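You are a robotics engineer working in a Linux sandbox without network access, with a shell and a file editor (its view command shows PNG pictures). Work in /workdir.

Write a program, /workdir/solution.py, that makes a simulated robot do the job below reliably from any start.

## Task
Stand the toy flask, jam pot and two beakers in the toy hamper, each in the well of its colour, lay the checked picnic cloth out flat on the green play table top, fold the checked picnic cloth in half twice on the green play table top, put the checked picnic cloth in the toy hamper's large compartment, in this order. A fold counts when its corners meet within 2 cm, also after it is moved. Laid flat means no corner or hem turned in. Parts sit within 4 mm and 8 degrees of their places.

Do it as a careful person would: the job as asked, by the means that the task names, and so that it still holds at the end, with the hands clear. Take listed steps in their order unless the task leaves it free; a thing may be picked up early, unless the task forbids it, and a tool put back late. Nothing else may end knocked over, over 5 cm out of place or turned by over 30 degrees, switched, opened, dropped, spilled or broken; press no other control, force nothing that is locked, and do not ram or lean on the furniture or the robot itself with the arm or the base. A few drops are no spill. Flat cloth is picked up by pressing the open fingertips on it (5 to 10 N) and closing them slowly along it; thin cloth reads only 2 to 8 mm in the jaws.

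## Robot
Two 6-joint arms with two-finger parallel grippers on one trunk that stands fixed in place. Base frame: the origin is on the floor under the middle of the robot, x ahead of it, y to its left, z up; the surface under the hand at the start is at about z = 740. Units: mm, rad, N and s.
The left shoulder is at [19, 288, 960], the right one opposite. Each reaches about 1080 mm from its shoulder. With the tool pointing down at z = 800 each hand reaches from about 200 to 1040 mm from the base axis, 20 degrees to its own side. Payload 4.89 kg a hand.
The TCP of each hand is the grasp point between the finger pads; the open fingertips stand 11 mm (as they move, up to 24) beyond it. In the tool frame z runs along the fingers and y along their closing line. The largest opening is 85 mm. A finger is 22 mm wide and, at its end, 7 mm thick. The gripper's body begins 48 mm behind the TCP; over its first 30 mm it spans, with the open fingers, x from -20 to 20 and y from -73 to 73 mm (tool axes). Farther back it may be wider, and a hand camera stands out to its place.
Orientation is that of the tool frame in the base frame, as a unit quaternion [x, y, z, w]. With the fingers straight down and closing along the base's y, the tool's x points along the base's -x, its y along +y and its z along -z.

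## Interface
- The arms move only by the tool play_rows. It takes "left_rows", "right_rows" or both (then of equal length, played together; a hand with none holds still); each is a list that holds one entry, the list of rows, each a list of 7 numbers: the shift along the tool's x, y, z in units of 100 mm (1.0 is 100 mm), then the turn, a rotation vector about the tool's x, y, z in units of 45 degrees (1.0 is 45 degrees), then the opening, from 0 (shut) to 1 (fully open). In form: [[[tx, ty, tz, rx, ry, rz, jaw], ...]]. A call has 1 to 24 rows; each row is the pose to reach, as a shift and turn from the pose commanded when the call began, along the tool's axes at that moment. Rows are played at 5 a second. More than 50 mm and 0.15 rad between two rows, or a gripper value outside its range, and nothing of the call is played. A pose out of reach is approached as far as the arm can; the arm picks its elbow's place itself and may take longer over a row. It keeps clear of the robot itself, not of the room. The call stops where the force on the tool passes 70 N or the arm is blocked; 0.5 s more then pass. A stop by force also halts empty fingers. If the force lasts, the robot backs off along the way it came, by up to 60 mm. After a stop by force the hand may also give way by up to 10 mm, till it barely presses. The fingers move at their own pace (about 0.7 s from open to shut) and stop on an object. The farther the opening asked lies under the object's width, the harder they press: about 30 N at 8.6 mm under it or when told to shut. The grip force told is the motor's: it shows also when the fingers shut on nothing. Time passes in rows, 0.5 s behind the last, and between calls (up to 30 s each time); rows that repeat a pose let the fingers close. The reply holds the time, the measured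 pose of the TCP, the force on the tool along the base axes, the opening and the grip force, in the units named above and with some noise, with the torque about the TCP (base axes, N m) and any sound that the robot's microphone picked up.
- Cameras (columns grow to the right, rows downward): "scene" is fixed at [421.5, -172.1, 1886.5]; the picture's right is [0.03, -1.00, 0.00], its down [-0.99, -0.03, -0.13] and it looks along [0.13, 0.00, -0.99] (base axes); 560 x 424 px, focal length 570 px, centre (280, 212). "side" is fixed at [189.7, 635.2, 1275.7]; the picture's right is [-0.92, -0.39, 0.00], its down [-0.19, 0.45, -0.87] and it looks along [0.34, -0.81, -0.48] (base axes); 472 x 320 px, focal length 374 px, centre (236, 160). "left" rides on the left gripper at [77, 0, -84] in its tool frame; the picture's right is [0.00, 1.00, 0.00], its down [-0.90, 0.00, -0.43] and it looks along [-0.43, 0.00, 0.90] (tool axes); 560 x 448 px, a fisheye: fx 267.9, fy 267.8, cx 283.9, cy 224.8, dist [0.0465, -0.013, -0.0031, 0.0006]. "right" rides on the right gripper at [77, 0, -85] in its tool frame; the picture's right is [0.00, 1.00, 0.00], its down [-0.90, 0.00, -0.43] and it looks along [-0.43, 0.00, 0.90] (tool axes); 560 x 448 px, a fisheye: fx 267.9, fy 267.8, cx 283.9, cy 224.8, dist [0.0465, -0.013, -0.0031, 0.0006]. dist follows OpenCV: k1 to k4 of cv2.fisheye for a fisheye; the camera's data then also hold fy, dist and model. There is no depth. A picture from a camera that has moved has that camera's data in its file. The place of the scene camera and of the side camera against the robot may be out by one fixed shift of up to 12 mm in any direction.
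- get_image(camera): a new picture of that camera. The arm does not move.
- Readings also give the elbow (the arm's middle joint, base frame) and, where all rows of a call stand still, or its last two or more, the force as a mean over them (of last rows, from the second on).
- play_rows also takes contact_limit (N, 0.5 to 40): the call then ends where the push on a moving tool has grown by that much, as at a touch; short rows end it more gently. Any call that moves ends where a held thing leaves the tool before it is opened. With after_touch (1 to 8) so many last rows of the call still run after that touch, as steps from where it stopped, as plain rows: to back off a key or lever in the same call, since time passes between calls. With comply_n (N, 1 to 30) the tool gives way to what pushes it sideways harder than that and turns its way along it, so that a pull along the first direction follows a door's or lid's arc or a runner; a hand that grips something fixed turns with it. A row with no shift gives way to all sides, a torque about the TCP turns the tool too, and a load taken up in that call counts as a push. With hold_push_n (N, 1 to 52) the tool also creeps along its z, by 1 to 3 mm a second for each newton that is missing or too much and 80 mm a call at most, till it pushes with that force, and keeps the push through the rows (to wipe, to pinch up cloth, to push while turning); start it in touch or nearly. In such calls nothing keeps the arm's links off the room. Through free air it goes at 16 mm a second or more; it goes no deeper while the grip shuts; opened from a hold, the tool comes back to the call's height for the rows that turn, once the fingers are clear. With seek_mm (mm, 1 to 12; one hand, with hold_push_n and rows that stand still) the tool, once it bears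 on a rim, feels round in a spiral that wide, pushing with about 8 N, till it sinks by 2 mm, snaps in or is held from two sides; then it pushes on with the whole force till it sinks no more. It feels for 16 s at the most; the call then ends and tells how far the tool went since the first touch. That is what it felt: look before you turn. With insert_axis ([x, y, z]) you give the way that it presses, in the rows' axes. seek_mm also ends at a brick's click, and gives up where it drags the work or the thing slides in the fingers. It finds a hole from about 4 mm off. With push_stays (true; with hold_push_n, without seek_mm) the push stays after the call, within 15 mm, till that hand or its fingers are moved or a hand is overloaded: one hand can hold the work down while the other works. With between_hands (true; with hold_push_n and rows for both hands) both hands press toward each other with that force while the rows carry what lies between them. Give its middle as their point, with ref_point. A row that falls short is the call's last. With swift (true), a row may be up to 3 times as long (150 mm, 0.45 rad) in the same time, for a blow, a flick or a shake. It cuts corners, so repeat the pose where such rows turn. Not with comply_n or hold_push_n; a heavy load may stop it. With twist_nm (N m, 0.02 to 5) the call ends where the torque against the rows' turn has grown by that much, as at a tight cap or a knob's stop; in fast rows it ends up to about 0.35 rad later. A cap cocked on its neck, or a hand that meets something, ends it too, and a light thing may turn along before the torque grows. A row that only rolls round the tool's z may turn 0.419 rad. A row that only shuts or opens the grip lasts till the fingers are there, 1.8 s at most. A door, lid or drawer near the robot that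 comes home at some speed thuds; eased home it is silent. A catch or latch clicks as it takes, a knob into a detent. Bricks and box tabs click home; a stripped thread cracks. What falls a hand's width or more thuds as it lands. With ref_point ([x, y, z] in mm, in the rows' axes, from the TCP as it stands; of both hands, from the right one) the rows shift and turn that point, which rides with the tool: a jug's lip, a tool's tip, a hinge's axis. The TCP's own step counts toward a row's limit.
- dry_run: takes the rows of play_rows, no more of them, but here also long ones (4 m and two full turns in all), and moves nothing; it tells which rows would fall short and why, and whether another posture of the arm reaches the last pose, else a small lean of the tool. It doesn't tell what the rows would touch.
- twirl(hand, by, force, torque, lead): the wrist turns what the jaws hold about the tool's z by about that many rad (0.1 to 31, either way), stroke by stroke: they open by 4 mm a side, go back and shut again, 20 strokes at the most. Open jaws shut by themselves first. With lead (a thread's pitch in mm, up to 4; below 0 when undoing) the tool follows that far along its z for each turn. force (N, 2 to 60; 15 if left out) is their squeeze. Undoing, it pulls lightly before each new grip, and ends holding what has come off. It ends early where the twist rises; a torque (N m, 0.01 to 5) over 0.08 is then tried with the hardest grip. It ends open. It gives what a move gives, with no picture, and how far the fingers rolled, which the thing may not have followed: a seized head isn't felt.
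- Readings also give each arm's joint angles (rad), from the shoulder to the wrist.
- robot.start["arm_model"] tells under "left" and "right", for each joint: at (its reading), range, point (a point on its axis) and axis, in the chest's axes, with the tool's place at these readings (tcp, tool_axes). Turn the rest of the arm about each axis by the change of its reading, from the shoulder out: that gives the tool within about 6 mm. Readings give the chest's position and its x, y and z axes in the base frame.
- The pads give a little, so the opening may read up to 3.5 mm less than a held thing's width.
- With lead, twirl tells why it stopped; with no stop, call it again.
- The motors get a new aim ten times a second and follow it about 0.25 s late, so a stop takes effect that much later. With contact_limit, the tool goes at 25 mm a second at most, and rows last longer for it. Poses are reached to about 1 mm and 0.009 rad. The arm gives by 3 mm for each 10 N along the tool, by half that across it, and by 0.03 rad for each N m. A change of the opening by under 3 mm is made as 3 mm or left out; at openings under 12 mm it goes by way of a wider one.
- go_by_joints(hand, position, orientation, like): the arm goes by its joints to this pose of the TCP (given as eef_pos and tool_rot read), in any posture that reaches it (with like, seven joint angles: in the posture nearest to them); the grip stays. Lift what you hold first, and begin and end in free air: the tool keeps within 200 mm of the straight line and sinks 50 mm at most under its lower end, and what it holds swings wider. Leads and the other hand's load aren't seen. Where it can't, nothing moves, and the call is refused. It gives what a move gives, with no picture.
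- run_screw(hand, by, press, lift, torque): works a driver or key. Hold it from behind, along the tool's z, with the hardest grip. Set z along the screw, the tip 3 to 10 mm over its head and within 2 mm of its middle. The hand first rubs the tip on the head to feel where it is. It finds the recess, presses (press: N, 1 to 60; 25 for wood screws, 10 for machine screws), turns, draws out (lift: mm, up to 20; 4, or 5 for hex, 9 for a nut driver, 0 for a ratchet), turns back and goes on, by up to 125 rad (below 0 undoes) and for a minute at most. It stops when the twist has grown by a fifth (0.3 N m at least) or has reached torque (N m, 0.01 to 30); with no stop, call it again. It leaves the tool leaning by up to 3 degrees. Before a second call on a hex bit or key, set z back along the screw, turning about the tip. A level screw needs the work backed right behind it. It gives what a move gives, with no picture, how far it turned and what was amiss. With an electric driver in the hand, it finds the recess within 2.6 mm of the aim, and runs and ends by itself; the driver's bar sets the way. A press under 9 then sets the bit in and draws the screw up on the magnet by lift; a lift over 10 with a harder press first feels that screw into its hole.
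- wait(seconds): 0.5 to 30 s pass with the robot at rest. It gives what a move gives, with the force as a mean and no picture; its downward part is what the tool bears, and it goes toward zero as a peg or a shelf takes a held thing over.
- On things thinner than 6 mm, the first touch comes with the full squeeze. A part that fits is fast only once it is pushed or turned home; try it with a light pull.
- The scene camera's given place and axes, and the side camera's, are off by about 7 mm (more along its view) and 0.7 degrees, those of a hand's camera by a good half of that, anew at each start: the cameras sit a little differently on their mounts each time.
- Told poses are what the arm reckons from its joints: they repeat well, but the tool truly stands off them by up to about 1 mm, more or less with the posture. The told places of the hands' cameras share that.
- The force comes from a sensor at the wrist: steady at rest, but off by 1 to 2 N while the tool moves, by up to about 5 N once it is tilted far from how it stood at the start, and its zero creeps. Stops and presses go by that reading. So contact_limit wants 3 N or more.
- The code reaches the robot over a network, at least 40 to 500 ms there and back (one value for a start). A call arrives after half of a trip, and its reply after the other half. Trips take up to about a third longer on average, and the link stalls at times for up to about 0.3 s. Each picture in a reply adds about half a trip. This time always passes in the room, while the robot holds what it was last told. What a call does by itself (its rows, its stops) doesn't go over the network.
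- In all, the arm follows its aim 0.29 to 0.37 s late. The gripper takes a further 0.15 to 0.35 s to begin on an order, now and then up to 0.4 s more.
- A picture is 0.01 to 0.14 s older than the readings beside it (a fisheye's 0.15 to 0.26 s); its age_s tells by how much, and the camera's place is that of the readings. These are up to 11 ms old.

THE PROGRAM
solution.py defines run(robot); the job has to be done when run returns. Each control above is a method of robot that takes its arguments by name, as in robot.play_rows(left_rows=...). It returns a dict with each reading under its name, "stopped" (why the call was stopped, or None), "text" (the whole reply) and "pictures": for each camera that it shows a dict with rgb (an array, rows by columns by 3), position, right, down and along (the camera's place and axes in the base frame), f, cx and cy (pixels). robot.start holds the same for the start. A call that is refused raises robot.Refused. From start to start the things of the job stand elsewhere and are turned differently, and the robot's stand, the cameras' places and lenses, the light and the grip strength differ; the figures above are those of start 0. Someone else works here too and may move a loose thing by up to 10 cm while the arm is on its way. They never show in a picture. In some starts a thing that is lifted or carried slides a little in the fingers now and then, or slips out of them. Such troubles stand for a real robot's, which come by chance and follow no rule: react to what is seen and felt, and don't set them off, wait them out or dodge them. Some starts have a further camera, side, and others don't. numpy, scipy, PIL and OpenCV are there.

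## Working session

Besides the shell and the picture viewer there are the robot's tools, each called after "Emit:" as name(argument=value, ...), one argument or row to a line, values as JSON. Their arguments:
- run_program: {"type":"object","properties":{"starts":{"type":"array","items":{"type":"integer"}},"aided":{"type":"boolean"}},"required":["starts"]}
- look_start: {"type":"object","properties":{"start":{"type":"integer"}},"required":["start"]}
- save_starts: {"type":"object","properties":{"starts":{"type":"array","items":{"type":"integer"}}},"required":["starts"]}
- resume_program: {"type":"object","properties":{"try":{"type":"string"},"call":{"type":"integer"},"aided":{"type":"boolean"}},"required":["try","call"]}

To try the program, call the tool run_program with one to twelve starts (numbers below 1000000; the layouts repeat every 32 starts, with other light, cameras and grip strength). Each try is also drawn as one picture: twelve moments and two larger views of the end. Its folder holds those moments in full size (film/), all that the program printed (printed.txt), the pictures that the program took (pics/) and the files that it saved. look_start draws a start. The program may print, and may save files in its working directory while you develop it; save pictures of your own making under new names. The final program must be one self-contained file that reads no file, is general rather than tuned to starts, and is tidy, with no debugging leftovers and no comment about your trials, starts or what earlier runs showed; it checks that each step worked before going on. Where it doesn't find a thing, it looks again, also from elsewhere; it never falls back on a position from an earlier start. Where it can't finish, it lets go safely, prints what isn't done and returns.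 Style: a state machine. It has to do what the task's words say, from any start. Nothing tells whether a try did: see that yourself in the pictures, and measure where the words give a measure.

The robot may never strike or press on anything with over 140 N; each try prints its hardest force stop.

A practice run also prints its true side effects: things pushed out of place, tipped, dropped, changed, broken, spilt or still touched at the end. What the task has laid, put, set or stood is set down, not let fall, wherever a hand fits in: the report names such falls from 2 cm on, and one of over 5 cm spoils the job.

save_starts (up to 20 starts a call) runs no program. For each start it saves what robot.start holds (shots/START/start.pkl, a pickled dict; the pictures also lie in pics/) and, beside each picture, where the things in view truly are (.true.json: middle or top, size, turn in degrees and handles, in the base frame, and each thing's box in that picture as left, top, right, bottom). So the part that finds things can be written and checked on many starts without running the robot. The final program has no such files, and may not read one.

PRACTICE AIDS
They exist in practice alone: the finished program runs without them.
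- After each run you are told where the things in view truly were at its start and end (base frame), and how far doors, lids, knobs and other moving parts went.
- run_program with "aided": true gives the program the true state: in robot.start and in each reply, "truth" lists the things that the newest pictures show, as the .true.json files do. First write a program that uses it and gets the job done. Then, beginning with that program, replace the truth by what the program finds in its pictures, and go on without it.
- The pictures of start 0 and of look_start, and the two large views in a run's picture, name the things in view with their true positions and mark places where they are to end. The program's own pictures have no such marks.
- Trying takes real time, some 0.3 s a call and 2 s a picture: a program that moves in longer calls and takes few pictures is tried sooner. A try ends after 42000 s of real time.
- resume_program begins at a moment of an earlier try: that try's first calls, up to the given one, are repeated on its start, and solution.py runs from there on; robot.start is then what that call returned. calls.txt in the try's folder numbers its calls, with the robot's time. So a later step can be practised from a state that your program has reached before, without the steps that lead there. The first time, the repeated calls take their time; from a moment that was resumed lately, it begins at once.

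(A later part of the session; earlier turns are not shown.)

```bash
cd /workdir/dev; sed -n 421,796p p6_job.py; cat hook.py
```

```text
        outward = min(pose.yaw + np.array([-0.5, 0.5]) * np.pi, key=lambda angle: abs(wrap(angle - self.lead)))
        start = Frame(pose.tip[:2] + 30 * heading(self.lead), self.lead)
        plan = self.room.plan_on_table([{hand: Grip(pose, outward, 0.0)}], start, CORNER_HOLD)
        if plan is None:
            raise Trouble("there is no room to lay the cloth")
        self.carry(plan.carry, 38)
        self.lay(plan)

    def put_cloth_down(self):
        """Takes lifted cloth over the table; there one hand lets go of it, and the one with the fuller grip lays it."""
        arms, room, poses = self.arms, self.room, self.arms.poses()
        if any(poses[hand].tip[2] > TABLE_Z + 40 for hand in self.holding()):
            keeper = max(self.holding(), key=arms.width)
            other = LEFT if keeper == RIGHT else RIGHT
            inward = max(90 - TABLE_HALF[0] - room.table.local(poses[keeper].tip)[0], 0) * heading(room.table.yaw)
            over = {hand: room.reaching(hand, pose.shifted(at(inward, 20))) for hand, pose in poses.items()}
            with suppress(Trouble):
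                if room.is_clear(poses, [over]):
                    arms.move(over)
            self.lift([other], 20, 44.0)
            self.travel({other: PARKED[other]})
            self.lay_by_one_hand(keeper)

    # ------------------------------------------------------------------------------------ laying it flat

    def lay_flat(self):
        cloth = self.cloth
        self.shares.append(cloth.share)
        stuck = len(self.shares) > 3 and max(self.shares[-3:]) < min(self.shares[-4] + 0.05, 0.85)
        best = (-np.inf,)
        choices = [(promise - 0.6 * self.staleness(corners), corners) for promise, corners in self.choices(cloth, stuck)]
        for promise, corners in sorted(choices, key=lambda choice: -choice[0]):
            if promise > best[0]:
                for plan in self.spreading_plans(cloth, corners):
                    best = max(best, (promise - 0.25 * plan.cost, plan, corners), key=lambda entry: entry[0])
        if len(best) == 1:
            raise Trouble("no corner of the cloth can be reached")
        _, plan, corners = best
        print("CHOSE", [(TID(k.point), int(np.degrees(k.angle)), round(k.sureness, 1)) for k in corners], "d %d" % norm(corners[0].point - corners[-1].point), "merit %.1f cost %.1f swing %.1f lead %d" % (best[0], plan.cost, plan.swing, np.degrees(plan.goal.yaw)), "out", [int(np.degrees(wrap(g.outward + plan.swing - plan.goal.yaw))) for g in plan.grips.values()], "of", [(TID(k.point), round(k.sureness, 1)) for k in cloth.corners if k.sureness > .2 or TID(k.point) != "-"])  #DBG
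        self.tried.append(np.array([corner.point for corner in corners]))
        self.lead = plan.goal.yaw - plan.swing
        self.reach_cloth(plan.poses)
        self.pinch(plan.poses, 6)
        self.carry(plan.carry[:1], 38)
        if cloth.share < 0.75:
            self.shake(plan.grips)
        self.carry(plan.carry[1:], 38)
        self.lead = plan.goal.yaw
        if len(corners) == 1:
            self.shares = []
        elif not self.is_taut_hem(corners):
            plan = self.stretch(plan, corners)
        self.lay(plan)
        return State.SEE_CLOTH

    @staticmethod
    def is_taut_hem(corners):
        return norm(corners[0].point - corners[1].point) > 0.97 * CLOTH_SIDE and corners[1].sureness > 0.5

    @staticmethod
    def is_flat(cloth):
        """The outline is the whole square, and no stripe is missing along any side."""
        return (cloth.unevenness < 9 and np.all(np.abs(cloth.sides - CLOTH_SIDE) < 11)
                and all(cloth.stripes_along(side)[1][-1] > CLOTH_SIDE - 1 for side in range(4)))

    def choices(self, cloth, stuck):
        """Corners to take, singly or in pairs with the truer one first, each choice with how much it promises.

        Hung by one corner, a heap comes down as a kite with its side corners tucked under. Hung by its apex and a
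        shoulder, the kite comes down with a whole hem showing, and hung by the ends of that hem it comes down flat.
        """
        for corner in cloth.corners:
            yield 0.15 + 0.6 * corner.sureness + norm(corner.point - cloth.centre) / 600, (corner,)
        if stuck:
            return
        length, shoulders = cloth.shoulders()
        for apex, shoulder, width in shoulders:
            yield ramp(length / CLOTH_SIDE, 1.0, 1.17) * (1.3 + width / 200), (apex, shoulder)
        for pair in permutations(cloth.corners, 2):
            other, surer = sorted(pair, key=lambda corner: corner.sureness)
            span = norm(surer.point - other.point) / CLOTH_SIDE
            if 0.55 < span < 1.1:
                trust = 1.0 + surer.sureness + 0.8 * other.sureness + 0.5 * ramp(span, 0.93, 0.99)
                yield cloth.hem_between(*pair) * ramp(span, 0.35, 0.9) * trust, (surer, other)

    def staleness(self, corners):
        """How often the same choice has just been made."""
        return sum(len(points) == len(corners) and all(norm(points - corner.point).min() < 45 for corner in corners)
                   for points in self.tried)

    def spreading_plans(self, cloth, corners):
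        room, origin = self.room, np.mean([corner.point for corner in corners], axis=0)
        if len(corners) == 1:
            start, hold = Frame(origin, bearing(-corners[0].sides.sum(axis=0))), CORNER_HOLD
        else:
            line = corners[0].point - corners[1].point
            start = Frame(origin, bearing(left_of(line) * (1 if left_of(line) @ (origin - cloth.centre) > 0 else -1)))
            span = max(norm(line), CLOTH_SIDE)
            hold = hem_hold(span, span - norm(line), start.local(corners[0].point)[1], self.is_taut_hem(corners))
        for order in permutations(corners):
            sites = {hand: corner_sites(cloth, corner, room.hamper, start.yaw) for hand, corner in zip((RIGHT, LEFT), order)}
            plan = room.plan_on_table(room.grips(sites, CORNER_PINCH), start, hold)
            if plan:
                yield plan

    def shake(self, hands):
        """Shakes the hanging cloth, well above the toys, so that its bunches fall open."""
        poses = self.arms.poses(hands)
        for rise, way in product((90, 40), (-1, 1)):
            low, high = ({hand: self.room.reaching(hand, pose.shifted(shift)) for hand, pose in poses.items()}
                         for shift in (rise * UP, at(way * 70 * heading(self.lead), rise + 80)))
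            if self.room.is_clear(self.arms.poses(), [low, high]):
                SNAP(self, "unshaken")  #DBG
                self.carry([low], 38)
                self.carry([high, high, low, low] * 3 + [high, low] * 3 + [low] * 2, 130, swift=True)
                self.carry([poses], 20)
                SNAP(self, "shaken")  #DBG
                return

    def stretch(self, plan, corners):
        """Draws the hands apart till the held edge is taut, which tells its length, and plans anew how to lay it."""
        arms, room, poses = self.arms, self.room, self.arms.poses()
        line = poses[LEFT].tip - poses[RIGHT].tip
        for span, left_part in product(CLOTH_SIDE * np.array([1.16, 1.05, 0.95, 0.85]), (0.5, 0.2, 0.8)):
            wider = unit(line) * max(span - norm(line), 0)
            apart = {hand: room.reaching(hand, poses[hand].shifted(wider * part))
                     for hand, part in zip(HANDS, (left_part, left_part - 1))}
            if room.is_clear(poses, [apart]):
                break
        else:
            raise Trouble("there is no room to stretch the cloth")
        arms.move({hand: pose.shifted(-SIDE[hand] * 8 * unit(line)) for hand, pose in poses.items()})
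        taut = arms.move(apart, step=4, contact_limit=3.5)
        poses = arms.poses()
        line, middle = poses[LEFT].tip - poses[RIGHT].tip, (poses[LEFT].tip + poses[RIGHT].tip) / 2
        print("stretched", taut, int(norm(line)), int(span), [arms.width(hand) for hand in HANDS]); SNAP(self, "taut")  #DBG
        if len(self.holding()) < 2 or not taut and norm(line) > 1.1 * CLOTH_SIDE:
            raise Trouble("the hands do not hold one edge of the cloth")
        arms.move({hand: pose.shifted(-SIDE[hand] * 4 * unit(line)) for hand, pose in poses.items()})
        grips = {hand: Grip(arms.pose(hand), grip.outward + plan.swing, 0.0) for hand, grip in plan.grips.items()}
        start = Frame(middle[:2] + 27 * heading(plan.goal.yaw), plan.goal.yaw)
        surer_side = left_of(heading(plan.goal.yaw - plan.swing)) @ (corners[0].point - corners[1].point)
        combed = corners[1].sureness > 0.5 or self.cloth.share > 0.75
        hold = hem_hold(norm(line) + 20, 0.0, surer_side, combed)._replace(lead=plan.goal.yaw)
        plan = room.plan_on_table([grips], start, hold)
        if plan is None:
            raise Trouble("there is no room to lay the cloth")
        self.carry(plan.carry, 30)
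        return plan

    def slack_sides(self, cloth):
        """The sides of a spread cloth that ridges still shorten and that haven't been pulled yet, shortest first."""
        if cloth.share < 0.78 or cloth.unevenness > 32:
            return []
        ends = np.stack([cloth.tips, np.roll(cloth.tips, -1, axis=0)], axis=1)
        lengths = np.maximum(norm(ends[:, 1] - ends[:, 0]), cloth.sides - 4)
        return [ends[side] for side in np.argsort(lengths) if lengths[side] < CLOTH_SIDE - 9
                and all(norm(ends[side].mean(axis=0) - middle) > 80 for middle in self.pulled)]

    def pulls(self, ends):
        """Poses of the fingertips on the ends of that side, or else of a line farther in, and poses farther apart."""
        room, cloth = self.room, self.cloth
        middle, along = ends.mean(axis=0), unit(ends[1] - ends[0])
        for inset in (16, 40, 70, 100):
            line = middle + inset * unit(cloth.centre - middle) + np.arange(-170, 171)[:, None] * along
            line = line[[cloth.depth(point) > 0 for point in line]]
            stroke = at(max(CLOTH_SIDE + 8 - len(line), 8) / 2 * along, 0)
            sites = [[Site(at(spot, TABLE_Z + 8), bearing(along) + skew, 0.2 * abs(skew)) for skew in (0, -0.8, 0.8, 1.57)]
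                     for spot in line[[9, -10]]]
            ways = [grips for order in permutations(sites) for grips in room.grips(dict(zip(HANDS, order)), 0.0)]
            for grips in sorted(ways, key=lambda grips: sum(grip.cost for grip in grips.values())):
                poses = {hand: grip.pose for hand, grip in grips.items()}
                apart = {hand: room.reaching(hand, pose.shifted(stroke * np.sign((pose.tip[:2] - middle) @ along)))
                         for hand, pose in poses.items()}
                if room.is_clear(poses, [apart]) and room.way(self.arms.poses(), poses, TRAVEL_Z):
                    if inset > 16: print("inset", inset)  #DBG
                    yield poses, apart

    def smooth(self):
        """Presses a fingertip on each end of a short side and draws the two apart."""
        arms, ends = self.arms, self.slack_sides(self.cloth)[0]
        self.pulled.append(ends.mean(axis=0))
        poses, apart = next(self.pulls(ends), (None, None))
        if poses is None:
            return State.SMOOTH if self.slack_sides(self.cloth) else State.LAY_FLAT
        self.reach_cloth(poses)
        arms.move(*[poses] * 6, apart, step=3, hold=1, hold_push_n=5)
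        print("pulled", [TID(p) for p in ends], int(norm(ends[1] - ends[0])), [(round(arms.pose(h).tip[2] - 740, 1), round(float(norm(poses[h].lean)), 1)) for h in HANDS])  #DBG
        self.lift(HANDS, 40, 0.0)
        return State.SEE_CLOTH

    # ------------------------------------------------------------------------------------ folding and packing

    def fold_once(self):
        """Lifts the cloth by a ridge along one of its middle lines, so that its halves hang together, and lays it."""
        plans = []
        for left, right in zip(self.cloth.middles, np.roll(self.cloth.middles, 2, axis=0)):
            start, inward = Frame((left + right) / 2, bearing(left_of(right - left))), 15 * unit(right - left)
            sites = [[Site(at(spot, TABLE_Z + 8), start.yaw, 0.0)] for spot in (left + inward, right - inward)]
            ways = [way for order in permutations(sites) for way in self.room.grips(dict(zip(HANDS, order)), FOLD_PINCH)]
            plans.append(self.room.plan_on_table(ways, start, FOLD_HOLD))
        plan = min(filter(None, plans), key=lambda plan: plan.cost, default=None)
        if plan is None:
            return State.LAY_FLAT
        print("plan cost %.1f swing %.1f lead %d" % (plan.cost, plan.swing, np.degrees(plan.goal.yaw)), plan.goal.origin, "end leans", [round(float(norm(p.lean)), 1) for p in plan.lay[-1].values()])  #DBG
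        self.reach_cloth(plan.poses)
        self.pinch(plan.poses, 8, upright=True)
        self.carry(plan.carry[:1], 22)
        self.carry(plan.carry[1:], 22)
        self.folds_begun, self.lead, self.cloth_place = 1, plan.goal.yaw, plan.goal.world((-CLOTH_SIDE / 4, 0))
        self.arms.move(*plan.lay, step=21)
        self.lift(HANDS, 35, 30.0)
        return State.SEE_CLOTH

    def is_folded(self, cloth, folds):
        """Layers that lie askew on each other make the outline larger than its share of the cloth's sides."""
        parts = np.roll([1.0, 0.5, 1.0, 0.5], cloth.sides.argmax()) if folds == 1 else 0.5
        excess = cloth.sides / parts - CLOTH_SIDE
        overhangs = self.room.table.beyond(TABLE_HALF, cloth.box).max() > 0
        return cloth.unevenness < (24 if overhangs else 14) and excess.max() < 24 and excess.min() > (-90 if overhangs else -28)

    def cloth_frame(self):
        """The frame in the middle of the folded cloth, with x away from an end that has corners, and its half size."""
        box = self.cloth.box
        halves = side_middles(box) - box.mean(axis=0)
        if self.cloth_steps_done == 2:
            ahead = np.argmax(norm(halves) + 0.1 * halves @ heading(self.room.table.yaw))
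        else:
            ahead = np.argmin(halves @ heading(self.lead))
        return Frame(box.mean(axis=0), bearing(halves[ahead])), norm(halves[[ahead, ahead - 1]])

    def next_route(self, strip):
        """The cost and the stations of the next step for cloth that lies so, and how far it is drawn in on the way."""
        room = self.room
        if self.cloth_steps_done == 3:
            place = Frame(room.table.local(room.compartment.origin), room.hamper.yaw - room.table.yaw)
            return *room.stations(strip.packing(place)), 0
        for drawn in (0, 50, 95):
            cost, route = room.stations(strip.folding(drawn))
            if cost < 1.5:
                break
        return cost + drawn / 250, route, drawn

    def strip(self):
        """The folded cloth in the table's frame. An overhanging end doesn't show well, so it goes by the earlier lengths."""
        seen = Strip.of(self.room.table.local(self.cloth.box), self.off_edge)
        if self.lengths is None or seen.overhang.max() < -3:
            return seen
        return seen._replace(near=seen.far + unit(seen.near - seen.far) * self.lengths[:, None])

    def is_lined_up(self):
        """The cloth lies square to the near edge with its end close by, at a place that suits the next step."""
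        strip = self.strip()
        short = (OVERHANG - strip.overhang.mean(), 0)
        print("edge", self.room.table.world((-250, 0)), "overhang", strip.overhang, self.lengths)  #DBG
        return (abs(self.cloth_frame()[0].yaw - self.room.table.yaw) < 0.12 and short[0] < 50
                and strip.overhang.max() < (-3 if self.lengths is None else OVERHANG + 4.5)
                and self.next_route(strip._replace(near=strip.near - short, far=strip.far - short))[0] < 2)

    def slide(self):
        """Lines the folded cloth up with the near edge; once it is, pushes its end out as far as it bears itself."""
        room, strip = self.room, self.strip()
        start, half = self.cloth_frame()
        if self.is_lined_up():
            self.lengths = norm(strip.far - strip.near)
            start = start._replace(yaw=room.table.yaw + bearing(left_of(strip.near[1] - strip.near[0])))
            places = [room.table.local(start.origin) - (OVERHANG - self.overrun - strip.overhang.mean(), 0)]
        else:
            if self.lengths is not None:
                self.overrun = float(np.clip(strip.overhang.mean() - OVERHANG, 0, 3))
            self.lengths = None
            corners = (half + (0, 4)) * list(product((-1, 1), repeat=2)) + (half[0] - OVERHANG - TABLE_HALF[0], 0)
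            costs = {y: self.next_route(Strip.of(corners + (0, y), self.off_edge))[0] for y in (0, -20, 15, 30, -40, -70, -110)}
            places = [(half[0] + 12 - TABLE_HALF[0], y) for y in sorted(costs, key=lambda y: costs[y] + abs(y) / 300)
                      if costs[y] < 2]
        stations, place = self.sliding_plan(start, half[0] - 50 if self.cloth_steps_done == 2 else 0, places)
        print("slide", np.array(place), start.origin - room.table.world(place), round(float(start.yaw), 2), [" ".join("%d" % round(10 * norm(s[h].lean)) for s in stations) for h in stations[0]])  #DBG
        self.reach_cloth({hand: pose.shifted(2 * UP) for hand, pose in stations[0].items()})
        self.arms.move(*[stations[0]] * 5, *stations, step=14 if self.lengths is None else 7, hold=1, hold_push_n=7)
        self.lead, self.cloth_place = room.table.yaw + np.pi, room.table.world((half[0] - TABLE_HALF[0], place[1]))
        self.lift(stations[0], 30, 65.0)
        return State.SEE_CLOTH

    def sliding_plan(self, start, spread, places):
        """The stations of the best slide to one of the places, and that place; with no spread one hand does it."""
        room, plans = self.room, []
        for place, beside in product(places, (0, 35) if spread else (0,)):
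            spots, goal = list({(-spread, beside), (spread, beside)}), Frame(room.table.world(place), room.table.yaw)
            for yaw in (start.yaw, start.yaw - 2 * np.pi * np.sign(start.yaw) / len(spots)):
                plans += [(*way, place) for way in room.slides(spots, start._replace(yaw=yaw), goal)]
            if any(cost < 1.5 for cost, *_ in plans):
                break
        if not plans:
            raise Trouble("the cloth is out of the hands' reach")
        return min(plans, key=lambda plan: plan[0])[1:]

    def scoop(self, route):
        """Takes the overhanging end by its side edges; where that fails, the hands go back the way they came."""
        arms, (above, beside, under) = self.arms, route.enter
        self.reach_cloth(above)
        if arms.move(beside, under, step=5, contact_limit=5):
            print("touched", [(arms.pose(h).tip - under[h].tip, arms.readings[h + "_contact_force"]) for h in HANDS])  #DBG
            self.off_edge = min(self.off_edge + 2.5, GRIP_OFF_EDGE + 5)
            arms.move({hand: pose.but(tip=at(pose.tip, arms.pose(hand).tip[2] + 1)) for hand, pose in beside.items()}, above, step=8)
            raise Trouble("a finger has touched the table's edge")
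        PICS(self, "under")  #DBG
        self.lengths = None
        arms.move(*route.shut, hold=2)
        PICS(self, "shut")  #DBG
        if min(map(arms.width, HANDS)) < 1.4:
            with suppress(Trouble):
                arms.move(*route.shut[::-1], under)
            arms.move(under, beside, above, step=8)
            raise Trouble("the jaws have missed a layer of the cloth")

    def set_down(self, land, leave):
        self.carry(land, 15)
        PICS(self, "down")  #DBG
        with suppress(Trouble):
            self.arms.move(leave[0], hold=2)
        self.arms.move(leave[1], {}, {}, *leave[2:], step=8)

    def fold_twice(self):
        """Turns the near end over onto the far one, looking halfway where the far corners have slid to."""
        table, strip = self.room.table, self.strip()
        _, route, drawn = self.next_route(strip)
        self.scoop(route)
        self.carry(route.lift, 15)
        expected = -drawn * heading(table.yaw)
        shifts = at(self.cloth.slid(self.arms.look(), table.world(strip.far), expected) - expected, 0)
        print("up", drawn, TS())  #DBG
        self.folds_begun, self.lead = 2, table.yaw
        self.cloth_place = table.world(strip.far.mean(axis=0) - (drawn + CLOTH_SIDE / 4, 0))
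        self.set_down(*([{hand: station[hand].shifted(shift) for hand, shift in zip(HANDS, shifts)} for station in part]
                        for part in (route.land, route.leave)))
        return State.SEE_CLOTH

    def pack(self):
        """Lifts the cloth by the end where its corners meet, which keeps them together, and lays it in the hamper."""
        self.see_hamper()
        cost, route, _ = self.next_route(self.strip())
        if np.isinf(cost):
            raise Trouble("there is no free way into the hamper")
        self.scoop(route)
        self.carry(route.lift[:-1], 20)
        self.carry(route.lift[-1:] * 2, 22)
        self.cloth_place = self.room.compartment.origin
        self.set_down(route.land, route.leave)
        return State.CHECK

    def see_hamper(self):
        for _ in range(3):
            view = self.look_at(at(self.room.hamper.origin, HAMPER_FLOOR_Z), 300)
            if not self.follow_hamper(view):
                break
        return view

    def check(self):
        room, view = self.room, self.see_hamper()
        room.stood = [toy for toy in TOYS if room.in_well(toy).likeness(view, view.colour(toy.colour)) > 0.35]
        cloth = Cloth(view, room.table, room.hamper, HAMPER_FLOOR_Z + 6)
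        print("END", TS(), [round(room.in_well(toy).likeness(view, view.colour(toy.colour)), 2) for toy in TOYS], *(("share %.2f" % cloth.share, cloth.sides.round(), "unev %.1f" % cloth.unevenness, room.compartment.local(cloth.centre)) if cloth.seen else ()))  #DBG
        if len(room.stood) < len(TOYS):
            return State.STAND_TOYS
        if cloth.seen and self.is_folded(cloth, 2) and room.compartment.beyond(COMPARTMENT_HALF, cloth.outline).max() < 8:
            self.cloth_steps_done = 4
            return State.DONE
        self.folds_begun = 0
        return State.SEE_CLOTH


def run(robot):
    job = Job(robot)
    job.work()
    if job.steps_left():
        print("Not done: " + "; ".join(step.value for step in job.steps_left()) + ".")


import time, builtins, traceback, pickle
np.set_printoptions(precision=1, suppress=True, linewidth=250, legacy="1.25")
class Spy:
    n = 0; t = 0; truth = {}; t0 = time.time(); shots = []
    def __init__(s, robot):
        s.r = robot; s.start = robot.start; s.Refused = robot.Refused; s.see(robot.start)
    def see(s, rep):
        Spy.t = rep.get("time_s", Spy.t)
        b = [t for t in rep.get("truth", []) if t["name"] == "toy beaker"]
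        for t in rep.get("truth", []): Spy.truth[t["name"]] = t
        if b: Spy.truth["beakers"] = b
    def __getattr__(s, name):
        def call(**kw):
            rep = getattr(s.r, name)(**kw); Spy.n += 1; s.see(rep)
            extra = [l[:110] for l in rep["text"].split("\n") if l and not l.startswith(("left_", "right_", "time_s", "chest", "left joints", "right joints", "stops so far", "hardest press")) and "as was asked" not in l]
            if extra and name != "get_image": print("  !", rep.get("left_width"), rep.get("right_width"), extra)
            if name == "get_image":
                Spy.shots.append(dict(n=Spy.n, cam=kw["camera"], truth=rep.get("truth")))
            return rep
        return call
def print(*a):
    with open("log.txt", "a") as f: builtins.print(f"[{Spy.n} p{len(Spy.shots)-1} {Spy.t:.0f}s]", *a, file=f)
def TC():
    t = Spy.truth.get("checked picnic cloth")
    return np.array(t["own_corners"]) if t else None
def TS():
    t = Spy.truth.get("checked picnic cloth")
    return " ".join("%d,%d,%d" % (c[0], c[1], c[2] - 740) for c in t["own_corners"]) + f" open {t['lies_open']} top {t['top_z']-740:.0f}" if t else ""
def TID(p):
    c = TC()
    if c is None: return "?"
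    d = norm(c[:, :2] - p); return int(d.argmin()) if d.min() < 20 else "-"
def SNAP(job, tag):
    if Spy.truth:
        job.arms.look("side" if "side" in job.arms.robot.start.get("pictures", {}) else "scene"); print(" ", tag, TS())
def PICS(job, tag):
    if Spy.truth:
        for h in HANDS: job.arms.look(h)
    print(" ", tag, [job.arms.width(h) for h in HANDS], TS())
run_plain = run
def run(robot):
    try: run_plain(Spy(robot))
    except Exception: print("CRASH", traceback.format_exc()[-900:]); builtins.print("CRASH")
    print("real", int(time.time() - Spy.t0))
    pickle.dump(dict(shots=Spy.shots, keep=KEEP), open("shots.pkl", "wb"))
KEEP = {}
```

```bash
cd /workdir/dev; cat p4_cloth.py; cat ed.py
```

```text
# ---------------------------------------------------------------------------------------- the cloth

Corner = namedtuple("Corner", "index point sides angle sureness")


class Cloth:
    """The cloth's outline as one view shows it, counter-clockwise, and what can be told from that outline."""

    PITCH = 1.25

    def __init__(self, view, table, hamper, z=TABLE_Z + 2):
        self.view = view
        self.grid = grid = Map(table, TABLE_HALF + 60, self.PITCH, z)
        red, straw, green, clear, self.shade = view.sample(
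            [view.colour("red"), view.colour("straw"), view.green, view.clear, view.red], grid.points)
        checks = cv2.morphologyEx((red * clear > 0.5).astype(np.uint8), cv2.MORPH_OPEN, self.brush(2))
        body = cv2.morphologyEx(checks, cv2.MORPH_CLOSE, self.brush(13))
        body = self.largest(cv2.morphologyEx(body, cv2.MORPH_OPEN, self.brush(4)))
        # The pale checks along the outline can be told only from the table's green and the hamper's straw.
        near = cv2.dilate(body, self.brush(16))
        ground = (green > 0.5) | ((straw > 0.5) & (hamper.beyond(HAMPER_HALF, grid.points) < 20) & (body == 0))
        doubtful = cv2.dilate(cv2.erode((1 - near) & ~ground, self.brush(4)), self.brush(18))
        mask = (body | near & (1 - doubtful)) & ~ground & (clear > 0.5)
        self.mask = self.largest(cv2.morphologyEx(mask, cv2.MORPH_OPEN, self.brush(2)))
        self.share = float(self.mask.sum()) * (self.PITCH / CLOTH_SIDE) ** 2
        self.seen = self.share > 0.04
        if not self.seen:
            return
        self.whole = clear[cv2.dilate(self.mask, self.brush(5)) > 0].min() > 0.5
        contour = cv2.findContours(self.mask, cv2.RETR_EXTERNAL, cv2.CHAIN_APPROX_NONE)[0][0][:, 0, ::-1]
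        self.outline = spaced(grid.world(contour), 1.05)
        self.centre = grid.world(np.argwhere(self.mask).mean(axis=0))
        inner = cv2.erode(self.mask, self.brush(2)) > 0
        self.spots, self.whiteness = grid.points[inner][:, :2], np.exp(-self.shade[inner])

    def brush(self, radius):
        return cv2.getStructuringElement(cv2.MORPH_ELLIPSE, (2 * int(radius / self.PITCH) + 1,) * 2)

    @staticmethod
    def largest(mask):
        contours = cv2.findContours(mask, cv2.RETR_EXTERNAL, cv2.CHAIN_APPROX_SIMPLE)[0]
        return cv2.drawContours(0 * mask, sorted(contours, key=cv2.contourArea)[-1:], -1, 1, -1)

    def depth(self, point):
        """How far inside the outline the point lies."""
        return cv2.pointPolygonTest(self.outline.astype(np.float32), tuple(map(float, point[:2])), True)

    def has_moved(self, view):
        """Whether the view shows checks where the cloth wasn't."""
        red, = view.sample([view.colour("red")], self.grid.points)
        stray = (red > 0.5) & (cv2.dilate(self.mask, self.brush(12)) == 0) & (norm(self.grid.points - view.position) < 240)
        return stray.sum() * self.PITCH ** 2 > 700

    def slid(self, view, corners, expected):
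        """How far two neighbouring corners have slid, going by the outline next to them; else the expected shift."""
        middle, outline = corners.mean(axis=0), self.outline[::3]
        near = norm(outline - middle) < 125
        inward = left_of(unit(np.roll(outline, -2, axis=0) - np.roll(outline, 2, axis=0)))[near]
        green = cv2.GaussianBlur(view.sample([view.green], self.grid.points)[0], (0, 0), 1.5)
        shifts = Map(Frame(expected, 0.0), (30, 30), 1.5).points[..., :2].reshape(-1, 1, 2)
        best = (0.15, expected + 0 * corners)
        for swing in np.arange(-0.12, 0.121, 0.02):
            inner, outer = (pick(green, self.grid.cells(
                middle + shifts + rotated(outline[near] + way * inward - middle, swing))[..., ::-1]) for way in (2, -2))
            scores = np.mean(outer - inner, axis=1) - 0.3 * abs(swing)
            if scores.max() > best[0]:
                best = (scores.max(), middle + shifts[scores.argmax()] + rotated(corners - middle, swing) - corners)
        print("slid %.2f" % best[0], best[1].round(1).tolist())  #DBG
        return best[1]

    def hem_likeness(self, points, direction):
        """1 where the checks run along the direction, as they do at a hem; -1 where they cross it diagonally."""
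        near = norm(self.spots - points.mean(axis=0)) < 24
        spots, whiteness = self.spots[near], self.whiteness[near]
        if len(spots) < 50:
            return 0.0
        angles = np.linspace(0, np.pi, 36, endpoint=False)
        waves = np.exp(2j * np.pi / CHECK_PERIOD * spots @ heading(bearing(direction) + angles).T)
        power = np.abs((whiteness - whiteness.mean()) @ waves) ** 4
        return float(power @ np.cos(4 * angles) / power.sum())

    def corner_at(self, index):
        """The outline's corner at that point, with how surely it is one of the cloth's own four."""
        runs = [self.outline[(index + way * np.arange(5, 40)) % len(self.outline)] for way in (-1, 1)]
        sides = np.array([unit(np.polyfit(np.arange(len(run)), run, 1)[0]) for run in runs])
        angle = np.arccos(np.clip(sides[0] @ sides[1], -1, 1))
        point = self.outline[index]
        if 0.6 < angle < 2.2:
            sharp = crossing([run.mean(axis=0) for run in runs], sides)
            point = sharp if norm(sharp - point) < 7 else point
        hems = np.mean([self.hem_likeness(run, side) for run, side in zip(runs, sides)])
        return Corner(index, point, sides, angle, ramp(abs(angle - np.pi / 2), 0.5, 0.2) * ramp(hems, 0.0, 0.65))

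    @cached_property
    def corners(self):
        outline = self.outline
        bend = wrap(bearing(np.roll(outline, -22, axis=0) - outline) - bearing(outline - np.roll(outline, 22, axis=0)))
        bend = np.mean([np.roll(bend, shift) for shift in range(-3, 4)], axis=0)
        corners = []
        while bend.max() > 0.5:
            corners.append(self.corner_at(int(bend.argmax())))
            bend[(corners[-1].index + np.arange(-24, 25)) % len(bend)] = 0
        return corners

    def hem_between(self, one, other):
        """How surely the outline from one corner on to the other is a straight hem."""
        run = np.roll(self.outline, -one.index, axis=0)[:(other.index - one.index) % len(self.outline)]
        straight = ramp(np.abs((run - one.point) @ left_of(unit(other.point - one.point))).max(), 50, 22)
        if not straight:
            return 0.0
        hems = [self.hem_likeness(part, part[-1] - part[0]) for part in np.array_split(run, 7)[1:-1]]
        return straight * ramp(np.mean(hems), -0.1, 0.6)

    def shoulders(self):
        """The outline's length, and its widest point on either side of that line with the farther end and the width."""
        points = self.outline[::4]
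        lengths = norm(points[:, None] - points)
        ends = [self.corner_at(4 * index) for index in np.unravel_index(lengths.argmax(), lengths.shape)]
        beside = (self.outline - ends[0].point) @ left_of(unit(ends[1].point - ends[0].point))
        apex = max(ends, key=lambda end: norm(end.point - self.centre))
        away = np.abs(norm(self.outline - apex.point) - 1.07 * CLOTH_SIDE)
        widest = [int(np.argmax(way * beside - 0.5 * away)) for way in (1, -1)]
        return lengths.max(), [(apex, self.corner_at(index), abs(beside[index])) for index in widest]

    @cached_property
    def box(self):
        """The corners of the four-sided figure that fits the outline, in order round it."""
        box = cv2.boxPoints(cv2.minAreaRect(self.outline.astype(np.float32))).astype(float)
        for _ in range(2):
            ends = np.roll(box, -1, axis=0)
            aims = np.linspace(box, ends, 41, axis=1)[:, 3:-3]
            runs = self.outline[norm(aims[:, :, None] - self.outline).argmin(axis=-1)].astype(np.float32)
            lines = np.array([cv2.fitLine(run, cv2.DIST_HUBER, 0, 0.01, 0.01)[:, 0] for run in runs], float)
            if np.abs(np.sum(lines[:, :2] * unit(ends - box), axis=-1)).min() > 0.95:
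                box = np.array([crossing(pair[:, 2:], pair[:, :2]) for pair in (lines[[i - 1, i]] for i in range(4))])
        return box

    @property
    def sides(self):
        """The lengths of the box's sides; each runs from the corner of its number to the next."""
        return norm(np.roll(self.box, -1, axis=0) - self.box)

    def stripes_along(self, side):
        """Points at even steps just inside that side of the box, and how much cloth the stripes count up to each."""
        start, end = self.box[side], self.box[(side + 1) % 4]
        frame = Frame(start, bearing(end - start))
        inward = np.sign(frame.local(self.centre)[1])
        local = np.stack(np.meshgrid(np.arange(-20, norm(end - start) + 20), inward * np.arange(10.0, 31.0)), axis=-1)
        points = frame.world(local)
        points = points[:, pick(self.mask, self.grid.cells(points)[..., ::-1]).mean(axis=0) > 0.5]
        shade, steps = pick(self.shade, self.grid.cells(points)[..., ::-1]).mean(axis=0), np.arange(points.shape[1])
        waves = (shade - gaussian_filter1d(shade, 12)) * np.exp(-2j * np.pi * steps / CHECK_PERIOD)
        phases = np.angle(gaussian_filter1d(waves, 7, mode="constant"))[np.clip(steps, 12, len(steps) - 13)]
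        ahead = np.unwrap(phases) * CHECK_PERIOD / (2 * np.pi)
        return points[0] - 10 * inward * left_of(heading(frame.yaw)), steps + ahead - ahead[0]

    @cached_property
    def middles(self):
        """The point of each side of the box that has as much cloth before it as behind it, wrinkles included."""
        return np.array([points[np.abs(counted - counted[-1] / 2).argmin()]
                         for points, counted in map(self.stripes_along, range(4))])

    @cached_property
    def tips(self):
        """The points of the outline that reach farthest into the box's corners."""
        return self.outline[np.argmax(self.outline @ (self.box - self.box.mean(axis=0)).T, axis=0)]

    @property
    def unevenness(self):
        """How far the outline and the box stray from each other at the most."""
        distances = norm(np.vstack([self.box, spaced(self.box, 2.0)])[:, None] - self.outline)
        return max(distances.min(axis=0).max(), distances.min(axis=1).max())


def crossing(points, directions):
    """Where two lines meet."""
    normals = left_of(directions)
    return np.linalg.solve(normals, np.sum(normals * points, axis=-1))
def sub(f,a,b):
    f='/workdir/dev/'+f; s=open(f).read(); assert s.count(a)==1,(f,a,s.count(a)); open(f,'w').write(s.replace(a,b))
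def cut(f,a,b,new):
    f='/workdir/dev/'+f; s=open(f).read(); assert s.count(a)==1,(f,a,s.count(a)); i=s.index(a); j=s.index(b,i+1) if b else len(s); open(f,'w').write(s[:i]+new+s[j:])
```

```bash
cd /workdir/dev; cat dr.py | head -60; cat held.py; cat flat.py; cat sim.py
```

```text
import pickle,re,collections
exec(open('/workdir/dev/p1_base.py').read())
D=pickle.load(open('/workdir/runs/036_start24/dry.pkl','rb'))
names='f f f f f f cam camb h1 h2 h3 centre c2 second s2 first fa1 fa2 fa3 elbow ua0 ua1 ua2'.split()
if __name__=='__main__':
    for k,v in collections.Counter(re.sub(r'[\d.]+','#',t)[:260] for _,_,t in D).most_common(7): print(v,repr(k))
    print(repr([t for _,_,t in D if 'other arm' in t][0]))
import re,sys,numpy as np,glob
rows=[]
for f in sorted(glob.glob(f'/workdir/runs/{sys.argv[1]}_start*/log.txt')):
    s=f.split('start')[1].split('/')[0]; ch=None; prev=None
    cs=lambda l:np.array([[int(v) for v in m] for m in re.findall(r'(-?\d+),(-?\d+),(-?\d+)',l)][:4],float)
    for l in open(f):
        if 'CHOSE' in l:
            ids=re.findall(r"\((\d|'-'), \d+, [\d.]+\)",l.split(' d ')[0]); ch=dict(ids=ids,lead=int(re.search(r'lead (-?\d+)',l)[1]),out=eval(re.search(r'out (\[.*?\])',l)[1]),before=prev,st=False)
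        elif ch and 'pinched' in l: ch.setdefault('w',[]).append(l.split('pinched ')[1].strip())
        elif ch and 'stretched' in l: ch['st']=True
        elif ch and ' laid ' in l: ch['laid']=cs(l.split('laid')[1]); ch['p']=l.split()[1]
        elif ' SEE ' in l:
            c=cs(l.split('SEE')[1]); 
            if ch and 'laid' in ch and len(ch['ids'])==2 and "'-'" not in ch['ids'] and len(c):
                a,b=map(int,ch['ids']); o=[]
                for i,j in ((a,b),(b,a)):
                    k=(2*i-j)%4; d=lambda C:np.linalg.norm(C[i,:2]-C[k,:2]); e=lambda C:np.linalg.norm(C[i,:2]-C[j,:2])
                    o.append('c%d z0 %2d laid %3d z%2d -> %3d z%2d'%(i,ch['before'][i,2],d(ch['laid']),ch['laid'][i,2],d(c),c[i,2]))
                print(s,ch['p'],' | '.join(o),'hem %d->%d'%(e(ch['laid']),e(c)),'lead',ch['lead'],'out',ch['out'],'S'*ch['st'],re.sub(r"'|, \d\.\d, [\d.]+\)$",'',ch['w'][0])[:70],re.search(r'open \S+',l)[0])
            ch=None if ch and 'laid' in ch else ch; prev=c
# flatness features vs truth: python3 flat.py run [minshare]
import sys,re; sys.argv,A=sys.argv[:1],sys.argv[1:]
from vs import *
def ears(c):
    o=[]
    for i,b in enumerate(c.box):
        ways=unit(c.box[[i-1,(i+1)%4]]-b); aims=b+np.arange(28,75,2)[:,None]*ways[:,None]
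        runs=c.outline[norm(aims[:,:,None]-c.outline).argmin(axis=-1)].astype(np.float32)
        L=np.array([cv2.fitLine(r,cv2.DIST_HUBER,0,.01,.01)[:,0] for r in runs],float)
        p=crossing(L[:,2:],L[:,:2]); o.append(-c.depth(p))
    return np.array(o)
for f in sorted(glob.glob(f'/workdir/runs/{A[0]}_start*/log.txt')):
    s=f.split('start')[1].split('/')[0]
    for l in open(f):
        m=re.match(r'\[\d+ p(\d+) .* SEE .* share (\S+) True',l)
        if m and float(m[2])>float(A[1]):
            v,h,table,sh=shot(A[0],s,int(m[1])); c=Cloth(v,table,h); t=tcl(sh); C=np.array(t['own_corners']); o=[norm(C[:,:2]-b).argmin() for b in c.box]; C=C[o]
            I=lambda x:' '.join('%3d'%round(k) for k in x)
            print('%2s p%s'%(s,m[1]),'%.2f'%t['lies_open'],'top%2d'%(t['top_z']-740),'in',I([c.depth(p) for p in C]),'z',I(C[:,2]-740),'| ear',I(ears(c)),'box',I([-c.depth(b) for b in c.box]),'sd',I(c.sides),'st',I([c.stripes_along(k)[1][-1] for k in range(4)]),'u%2d'%c.unevenness)
# crude offline world: perfect motion, flat rendering, canned cloth behaviour. python3 sim.py [-v] starts...
import os,json,sys,time
exec(open('/workdir/solution.py').read())
os.makedirs("/tmp/s%d"%os.getpid(),exist_ok=True); os.chdir("/tmp/s%d"%os.getpid())
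COL=dict(blue=(40,90,200),purple=(130,80,190),yellow=(220,185,40),pink=(225,110,165))
class Fake:
    class Refused(Exception): pass
    def __init__(s,n):
        s.start=pickle.load(open(f'/workdir/shots/{n}/start.pkl','rb')); s.st={k:v for k,v in s.start.items() if k!='pictures'}; s.st.update(text='',stopped=None)
        T=list({str(t.get('centre',t.get('top'))):t for c in('left','right','scene') for t in json.load(open(f'/workdir/shots/{n}/pics/000_{c}.true.json'))['things']}.values()); g=lambda nm:[t for t in T if t['name']==nm]
        s.table=Frame(np.array(g('green play table top')[0]['top'][:2]),0.); s.h=Frame(s.table.origin-[75,-268],0.); s.rng=np.random.default_rng(n)
        s.toys=[Sighting(toy,np.array(t['centre']),UP) for toy,t in zip(TOYS,g('toy flask')+g('toy jam pot')+g('toy beaker'))]; s.held=None
        if LIE: k=n%4; s.toys[k]=Sighting(TOYS[k],at(s.toys[k].middle,756.5),at(heading(s.rng.uniform(0,6.3)),0))
        c=np.array(g('checked picnic cloth')[0]['centre'][:2]); s.cf=Frame(c,s.rng.uniform(0,6.3)); s.poly=np.array([(80,80),(20,80),(-50,50),(-75,0),(-60,-55),(0,-75),(55,-50),(80,20.)]); s.stage='heap'
        s.yaw={h:0. for h in HANDS}; s.hold={}; s.trail=[]; s.room=Room(s.table,s.h); s.worst=[99,99]; s.log=[]
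        p=s.start['pictures']['right']; s.p=p; ax=np.column_stack([p[k] for k in('right','down','along')]); R0=s.R(RIGHT); s.M=R0.T@ax; s.m=R0.T@(np.array(p['position'])-s.st['right_eef_pos'])
        v=View(p,np.zeros(6)); v.axes=np.diag([1,1,-1.]); v.position=np.zeros(3); s.rays=v.on_level(np.moveaxis(np.mgrid[:448,:560][::-1],0,-1),-1)*[1,1,-1]
    def R(s,h): return Rotation.from_quat(s.st[h+'_tool_rot']).as_matrix()
    def tip(s,h): return np.array(s.st[h+'_eef_pos'])+24*s.R(h)[:,2]
    def play_rows(s,**kw):
        H=[h for h in HANDS if h+'_rows' in kw]; rows={h:np.array(kw[h+'_rows'][0]) for h in H}; p0={h:(np.array(s.st[h+'_eef_pos']),s.R(h)) for h in H}; stop=None; N=len(rows[H[0]]); assert 1<=N<=24
        for h in H:
            r=np.vstack([np.zeros(7),rows[h]]); rs=Rotation.from_rotvec(r[:,3:6]*np.pi/4)
            if norm(np.diff(r[:,:3],axis=0)).max()>(1.5 if kw.get('swift') else .5) or (rs[:-1].inv()*rs[1:]).magnitude().max()>.15 or r[:,6].min()<0 or r[:,6].max()>1: raise s.Refused('step')
        s.st['time_s']+=.9+4*('hold_push_n' in kw)
        for i in range(N):
            for h in H:
                old=s.R(h); op=s.tip(h); R=p0[h][1]@turn(rows[h][i,3:6]*np.pi/4); s.st[h+'_eef_pos']=p0[h][0]+p0[h][1]@rows[h][i,:3]*100; s.st[h+'_tool_rot']=Rotation.from_matrix(R).as_quat()
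                s.yaw[h]-=Rotation.from_matrix(old.T@R).as_rotvec()[2]; s.st[h+'_joint angles']=[-SIDE[h]*s.yaw[h],0]; w=rows[h][i,6]*85; tip=s.tip(h); dt=max(.2,norm(tip-op)/25*('contact_limit' in kw))
                if h==RIGHT:
                    if s.held is None and 20<w<31:
                        for k,t in enumerate(s.toys):
                            if norm(t.level(t.toy.grip_at)-tip)<18: s.held=(k,(t.middle-tip)@R,t.axis@R)
                    if s.held:
                        k,m,a=s.held; t=s.toys[k]=s.toys[k]._replace(middle=tip+R@m,axis=R@a)
                        if w>36: s.held=None
                        else: w=2*t.toy.radius-.3
                        if 'contact_limit' in kw and t.level(0)[2]<floor_under(t.middle,s.h)+2: stop='as was asked'
                if w==0 and tip[2]<775 and h not in s.hold and s.st[h+'_width']>5: s.hold[h]=1; s.trail=[]
                if w==0 and 'hold_push_n' in kw and not s.hold and i and s.stage=='flat':
                    k=norm(s.cf.world(s.poly)-tip[:2]).argmin(); s.poly[k]+=.85*(s.cf.local(tip)-s.cf.local(op))
                if w>10 and h in s.hold:
                    if all(k in H for k in s.hold): s.drop(); s.hold={}
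                    else: del s.hold[h]
                s.st[h+'_width']=2. if h in s.hold else w
            s.st['time_s']+=dt
            if 'hold_push_n' in kw and abs(w-60)<.1:
                fr=Frame(np.mean([s.tip(h)[:2] for h in H],0),bearing(s.tip(H[0])-s.tip(H[1])) if len(H)==2 else bearing(s.R(H[0])[:,1]))
                if s.fr: s.cf=Frame(fr.world(s.fr.local(s.cf.origin)),s.cf.yaw+fr.yaw-s.fr.yaw)
                s.fr=fr
            else: s.fr=None
            if s.hold and s.stage=='half': s.cf=s.cf._replace(origin=np.minimum(s.cf.origin,(s.tip(RIGHT)[0]+161,9999)))
            if s.hold: s.trail.append(np.mean([s.tip(h) for h in s.hold],0))
            if len(s.hold)==2 and 'contact_limit' in kw and norm(s.tip(LEFT)-s.tip(RIGHT))>(290 if s.stage=='kite' else 266): stop='as was asked'
            A=Arms.__new__(Arms); A.readings=s.st; A.asked={h:s.st[h+'_width'] for h in HANDS}; P=A.poses(); s.yaw={h:float(P[h].yaw) for h in HANDS}
            if i%2 or i==N-1:
                w=[min(s.room.slack(h,P[h]) for h in H),gap_between(*(Posture(h,P[h]).balls for h in HANDS))]
                if min(w)<-3 and min(w)<min(s.worst): print('TIGHT',np.round(w),P[LEFT].numbers,P[RIGHT].numbers)
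                s.worst=np.minimum(s.worst,w)
            if stop: break
        return dict(s.st,stopped=stop)
    def drop(s):
        m=s.trail[-1]; far=[p for p in s.trail if norm((p-m)[:2])>70]
        if not far: return
        lead=bearing(m-far[-1]); L=294
        if len(s.hold)==1: s.stage,o,P='kite',70,[(0,0),(-300,85),(-400,0),(-290,-95)]
        elif s.stage=='kite':
            a=.41; sg=s.rng.choice([1,-1]); s.stage,o='as',65; f=Frame(np.array([0,158.]),-a); P=f.world([(0,0),(-L,0),(-L,-L),(-L*np.tan(a),-L)]); f=Frame(np.array([0,158.]),a); P=np.array([(0,0),(-L,0),(-L,-L),(-L*np.tan(a),-L)])
            s.cf=Frame(Frame(m[:2]+o*heading(lead),lead).world((0,158*sg)),lead+a*sg); s.poly=P*[1,sg]; s.log.append(s.stage); return
        elif s.stage in('as','heap'): s.stage,o,P='flat',70,[(-20,L/2),(-L,L/2),(-L,-L/2),(-25,-L/2)]
        elif s.stage=='flat' and max(p[2] for p in s.trail)>950: o,P=70,[(0,L/2),(-L,L/2),(-L,-L/2),(0,-L/2)]
        elif s.stage=='flat': s.stage,o,P='half',12,[(0,L/2),(-L/2,L/2),(-L/2,-L/2),(0,-L/2)]
        else: s.stage,o,P=dict(half='quarter').get(s.stage,'packed'),5,[(0,L/4),(-L/2,L/4),(-L/2,-L/4),(0,-L/4)]
        s.cf=Frame(m[:2]+o*heading(lead),lead+s.rng.normal()*.02); s.poly=np.array(P,float); s.log.append(s.stage)
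    def get_image(s,camera):
        pass
        R=s.R(RIGHT); ax=R@s.M; pos=np.array(s.st['right_eef_pos'])+R@s.m; d=s.rays@ax.T; hit=lambda z:(pos+d*((z-pos[2])/np.minimum(d[...,2:],-1e-3)))[...,:2]
        im=np.full((448,560,3),150,np.uint8); g=hit(741); im[s.table.beyond(TABLE_HALF,g)<0]=(120,148,128)
        l=s.cf.local(g); mk=cv2.fillPoly(np.zeros((1000,1000),np.uint8),[np.round(s.poly+500).astype(np.int32)],1); c=pick(mk,np.clip(l+500,-5,1005))>.5
        cl=np.array([(200,200,200),(190,120,120),(170,45,45)])[((l//9.8)%2).sum(-1).astype(int)]
        if s.stage!='packed': im[c]=cl[c]
        im[(s.h.beyond(HAMPER_HALF,hit(770))<0)|(s.h.beyond(HAMPER_HALF,g)<0)]=(185,170,135)
        if s.stage=='packed': im[c]=cl[c]
        w=hit(758)
        for t in TOYS: im[np.abs(norm(w-s.h.world(t.well))-18.5)<1.3]=COL[t.colour]
        pic=dict(s.p,rgb=im,position=pos,right=ax[:,0],down=ax[:,1],along=ax[:,2]); v=View(pic,np.zeros(6))
        for t in sorted(s.toys,key=lambda t:-norm(t.middle-pos)):
            lb=t.labels(v); im[lb==1]=COL[t.toy.colour]; im[lb==2]=205
        return dict(pictures={camera:pic},text='')
V='-v' in sys.argv; LIE='-l' in sys.argv
for n in [int(a) for a in sys.argv[1:] if a[0]!='-']:
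    open('log.txt','w'); f=Fake(n); t0=time.time(); Spy.n=0; run(f); L=open('log.txt').read().split('\n')
    if V: builtins.print('\n'.join(l[:230] for l in L if '==' not in l))
    import re
    builtins.print(n,f.h.origin.astype(int),' '.join(f.log),'%ds'%f.st['time_s'],'cpu%d'%(time.time()-t0),np.round(f.worst),'costs',' '.join(m[1]+'@'+m[2] for l in L for m in [re.search(r'cost (\S+) swing \S+ lead (\S+)',l)] if m),[l[-110:] for l in L if 'While' in l or 'Error' in l or 'TIGHT' in l][:2],flush=True)
```

```bash
cd /workdir/runs; for s in 5 9 1 0 3 14; do echo "--- $s"; grep -n -A9 "== PACK" 035_start$s/log.txt | head -12 | cut -c1-230; done
```

```text
--- 5
83:[171 p55 428s] == PACK
84-[173 p56 431s] in well flask 0.9 0.9
85-[173 p56 431s] in well jam pot 1.8 0.84
86-[173 p56 431s] in well yellow beaker 1.1 0.81
87-[173 p56 431s] in well pink beaker 5.6 0.67
88-[173 p56 431s] hamper [[-0.8, 0.3], [1.0, 1.5], [-0.5, 1.0]]
89-[178 p59 441s]   under [50.4, 50.0] 566,-215,2 560,-213,3 566,-214,4 566,-217,0 open 0.25 top 14
90-[181 p61 445s]   shut [6.1, 6.3] 567,-218,15 562,-215,19 566,-216,20 566,-219,13 open 0.24 top 21
91-[182 p61 448s]   ! 2.3 0.0 ['stopped in row 6 (right hand): the held thing left the tool; the commanded pose is now the measured one']
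92-[182 p61 448s] While trying to put the cloth in the hamper: stopped in row 6 (right hand): the held thing left the tool; the commanded pose is now the measured one
--
105:[208 p67 512s] == PACK
--- 9
85:[176 p58 416s] == PACK
86-[178 p59 419s] in well flask 0.6 0.86
87-[178 p59 419s] in well jam pot 2.2 0.78
88-[178 p59 419s] in well yellow beaker 1.3 0.74
89-[178 p59 419s] in well pink beaker 1.4 0.83
90-[178 p59 419s] hamper [[-0.4, -0.5], [-2.0, -0.9], [-1.3, 0.3], [-1.4, -0.3]]
91-[183 p62 427s]   under [50.0, 50.4] 507,-117,9 510,-120,-1 509,-118,1 506,-119,2 open 0.27 top 16
92-[186 p64 430s]   shut [2.8, 6.3] 506,-120,23 513,-122,19 511,-120,20 506,-120,22 open 0.26 top 25
93-[187 p64 433s]   ! 2.8 0.0 ['stopped in row 5 (right hand): the held thing left the tool; the commanded pose is now the measured one']
94-[187 p64 433s] While trying to put the cloth in the hamper: stopped in row 5 (right hand): the held thing left the tool; the commanded pose is now the measured one
--- 1
106:[220 p65 644s] == PACK
107-[222 p66 648s] in well flask 1.0 0.82
108-[222 p66 648s] in well jam pot 1.5 0.83
109-[222 p66 648s] in well yellow beaker 2.1 0.76
110-[222 p66 648s] in well pink beaker 0.9 0.86
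111-[222 p66 648s] hamper [[-0.1, 1.0], [0.3, 1.5], [-1.1, 1.8], [-0.3, 0.9]]
112-[226 p68 658s]   under [50.4, 50.4] 566,-164,0 570,-162,1 558,-158,1 563,-158,2 open 0.26 top 20
113-[229 p70 662s]   shut [3.3, 4.8] 566,-168,12 570,-168,13 559,-160,21 564,-157,24 open 0.26 top 24
114-[230 p70 666s]   ! 2.4 0.0 ['stopped in row 5 (right hand): the held thing left the tool; the commanded pose is now the measured one']
115-[230 p70 666s] While trying to put the cloth in the hamper: stopped in row 5 (right hand): the held thing left the tool; the commanded pose is now the measured one
--- 0
90:[189 p61 460s] == PACK
91-[191 p62 463s] in well flask 1.2 0.86
92-[191 p62 463s] in well jam pot 1.2 0.86
93-[191 p62 463s] in well yellow beaker 0.7 0.83
94-[191 p62 463s] in well pink beaker 1.1 0.89
95-[191 p62 463s] hamper [[0.2, -1.2], [0.5, -1.1], [-0.2, -0.7], [-0.1, -1.1]]
96-[196 p65 471s]   under [50.3, 50.3] 406,-255,-1 405,-254,-1 408,-248,-8 406,-253,10 open 0.26 top 15
97-[199 p67 475s]   shut [3.0, 3.3] 403,-257,20 405,-255,17 405,-254,15 406,-256,20 open 0.24 top 27
98-[204 p69 489s]   down [3.0, 3.3] 562,16,34 562,18,30 559,17,30 562,16,36 open 0.24 top 36
99-[206 p69 494s] == CHECK
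--- 3
91:[188 p59 435s] == PACK
92-[190 p60 439s] in well flask 1.0 0.84
93-[190 p60 439s] in well jam pot 1.6 0.84
94-[190 p60 439s] in well yellow beaker 0.8 0.75
95-[190 p60 439s] in well pink beaker 0.8 0.77
96-[190 p60 439s] hamper [[0.9, 0.4], [0.3, 1.5], [-0.2, 0.8], [-0.6, 0.5]]
97-[195 p63 448s]   under [50.4, 50.4] 458,-165,3 457,-162,-1 465,-160,-1 462,-164,-1 open 0.26 top 16
98-[198 p65 451s]   shut [2.3, 5.5] 460,-168,11 457,-168,11 465,-166,12 464,-169,10 open 0.25 top 18
99-[204 p67 467s]   down [2.3, 2.3] 605,96,27 601,96,28 609,96,25 606,96,24 open 0.24 top 28
100-[206 p67 473s] == CHECK
--- 14
87:[188 p58 433s] == PACK
88-[190 p59 436s] in well flask 1.9 0.83
89-[190 p59 436s] in well jam pot 1.8 0.77
90-[190 p59 436s] in well yellow beaker 0.9 0.75
91-[190 p59 436s] in well pink beaker 9.8 0.56
92-[190 p59 436s] hamper [[1.2, -1.5], [-0.8, -1.6], [0.3, -0.8]]
93-[194 p61 445s]   under [50.5, 50.5] 470,-359,1 469,-357,4 458,-367,-4 457,-365,7 open 0.27 top 18
94-[197 p63 448s]   shut [3.3, 3.3] 471,-354,-1 473,-359,17 453,-366,12 456,-364,15 open 0.25 top 19
95-[202 p65 461s]   down [2.6, 2.6] 694,-218,5 621,-98,25 602,-103,26 607,-103,28 open 0.24 top 30
96-[204 p65 466s] == CHECK
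```

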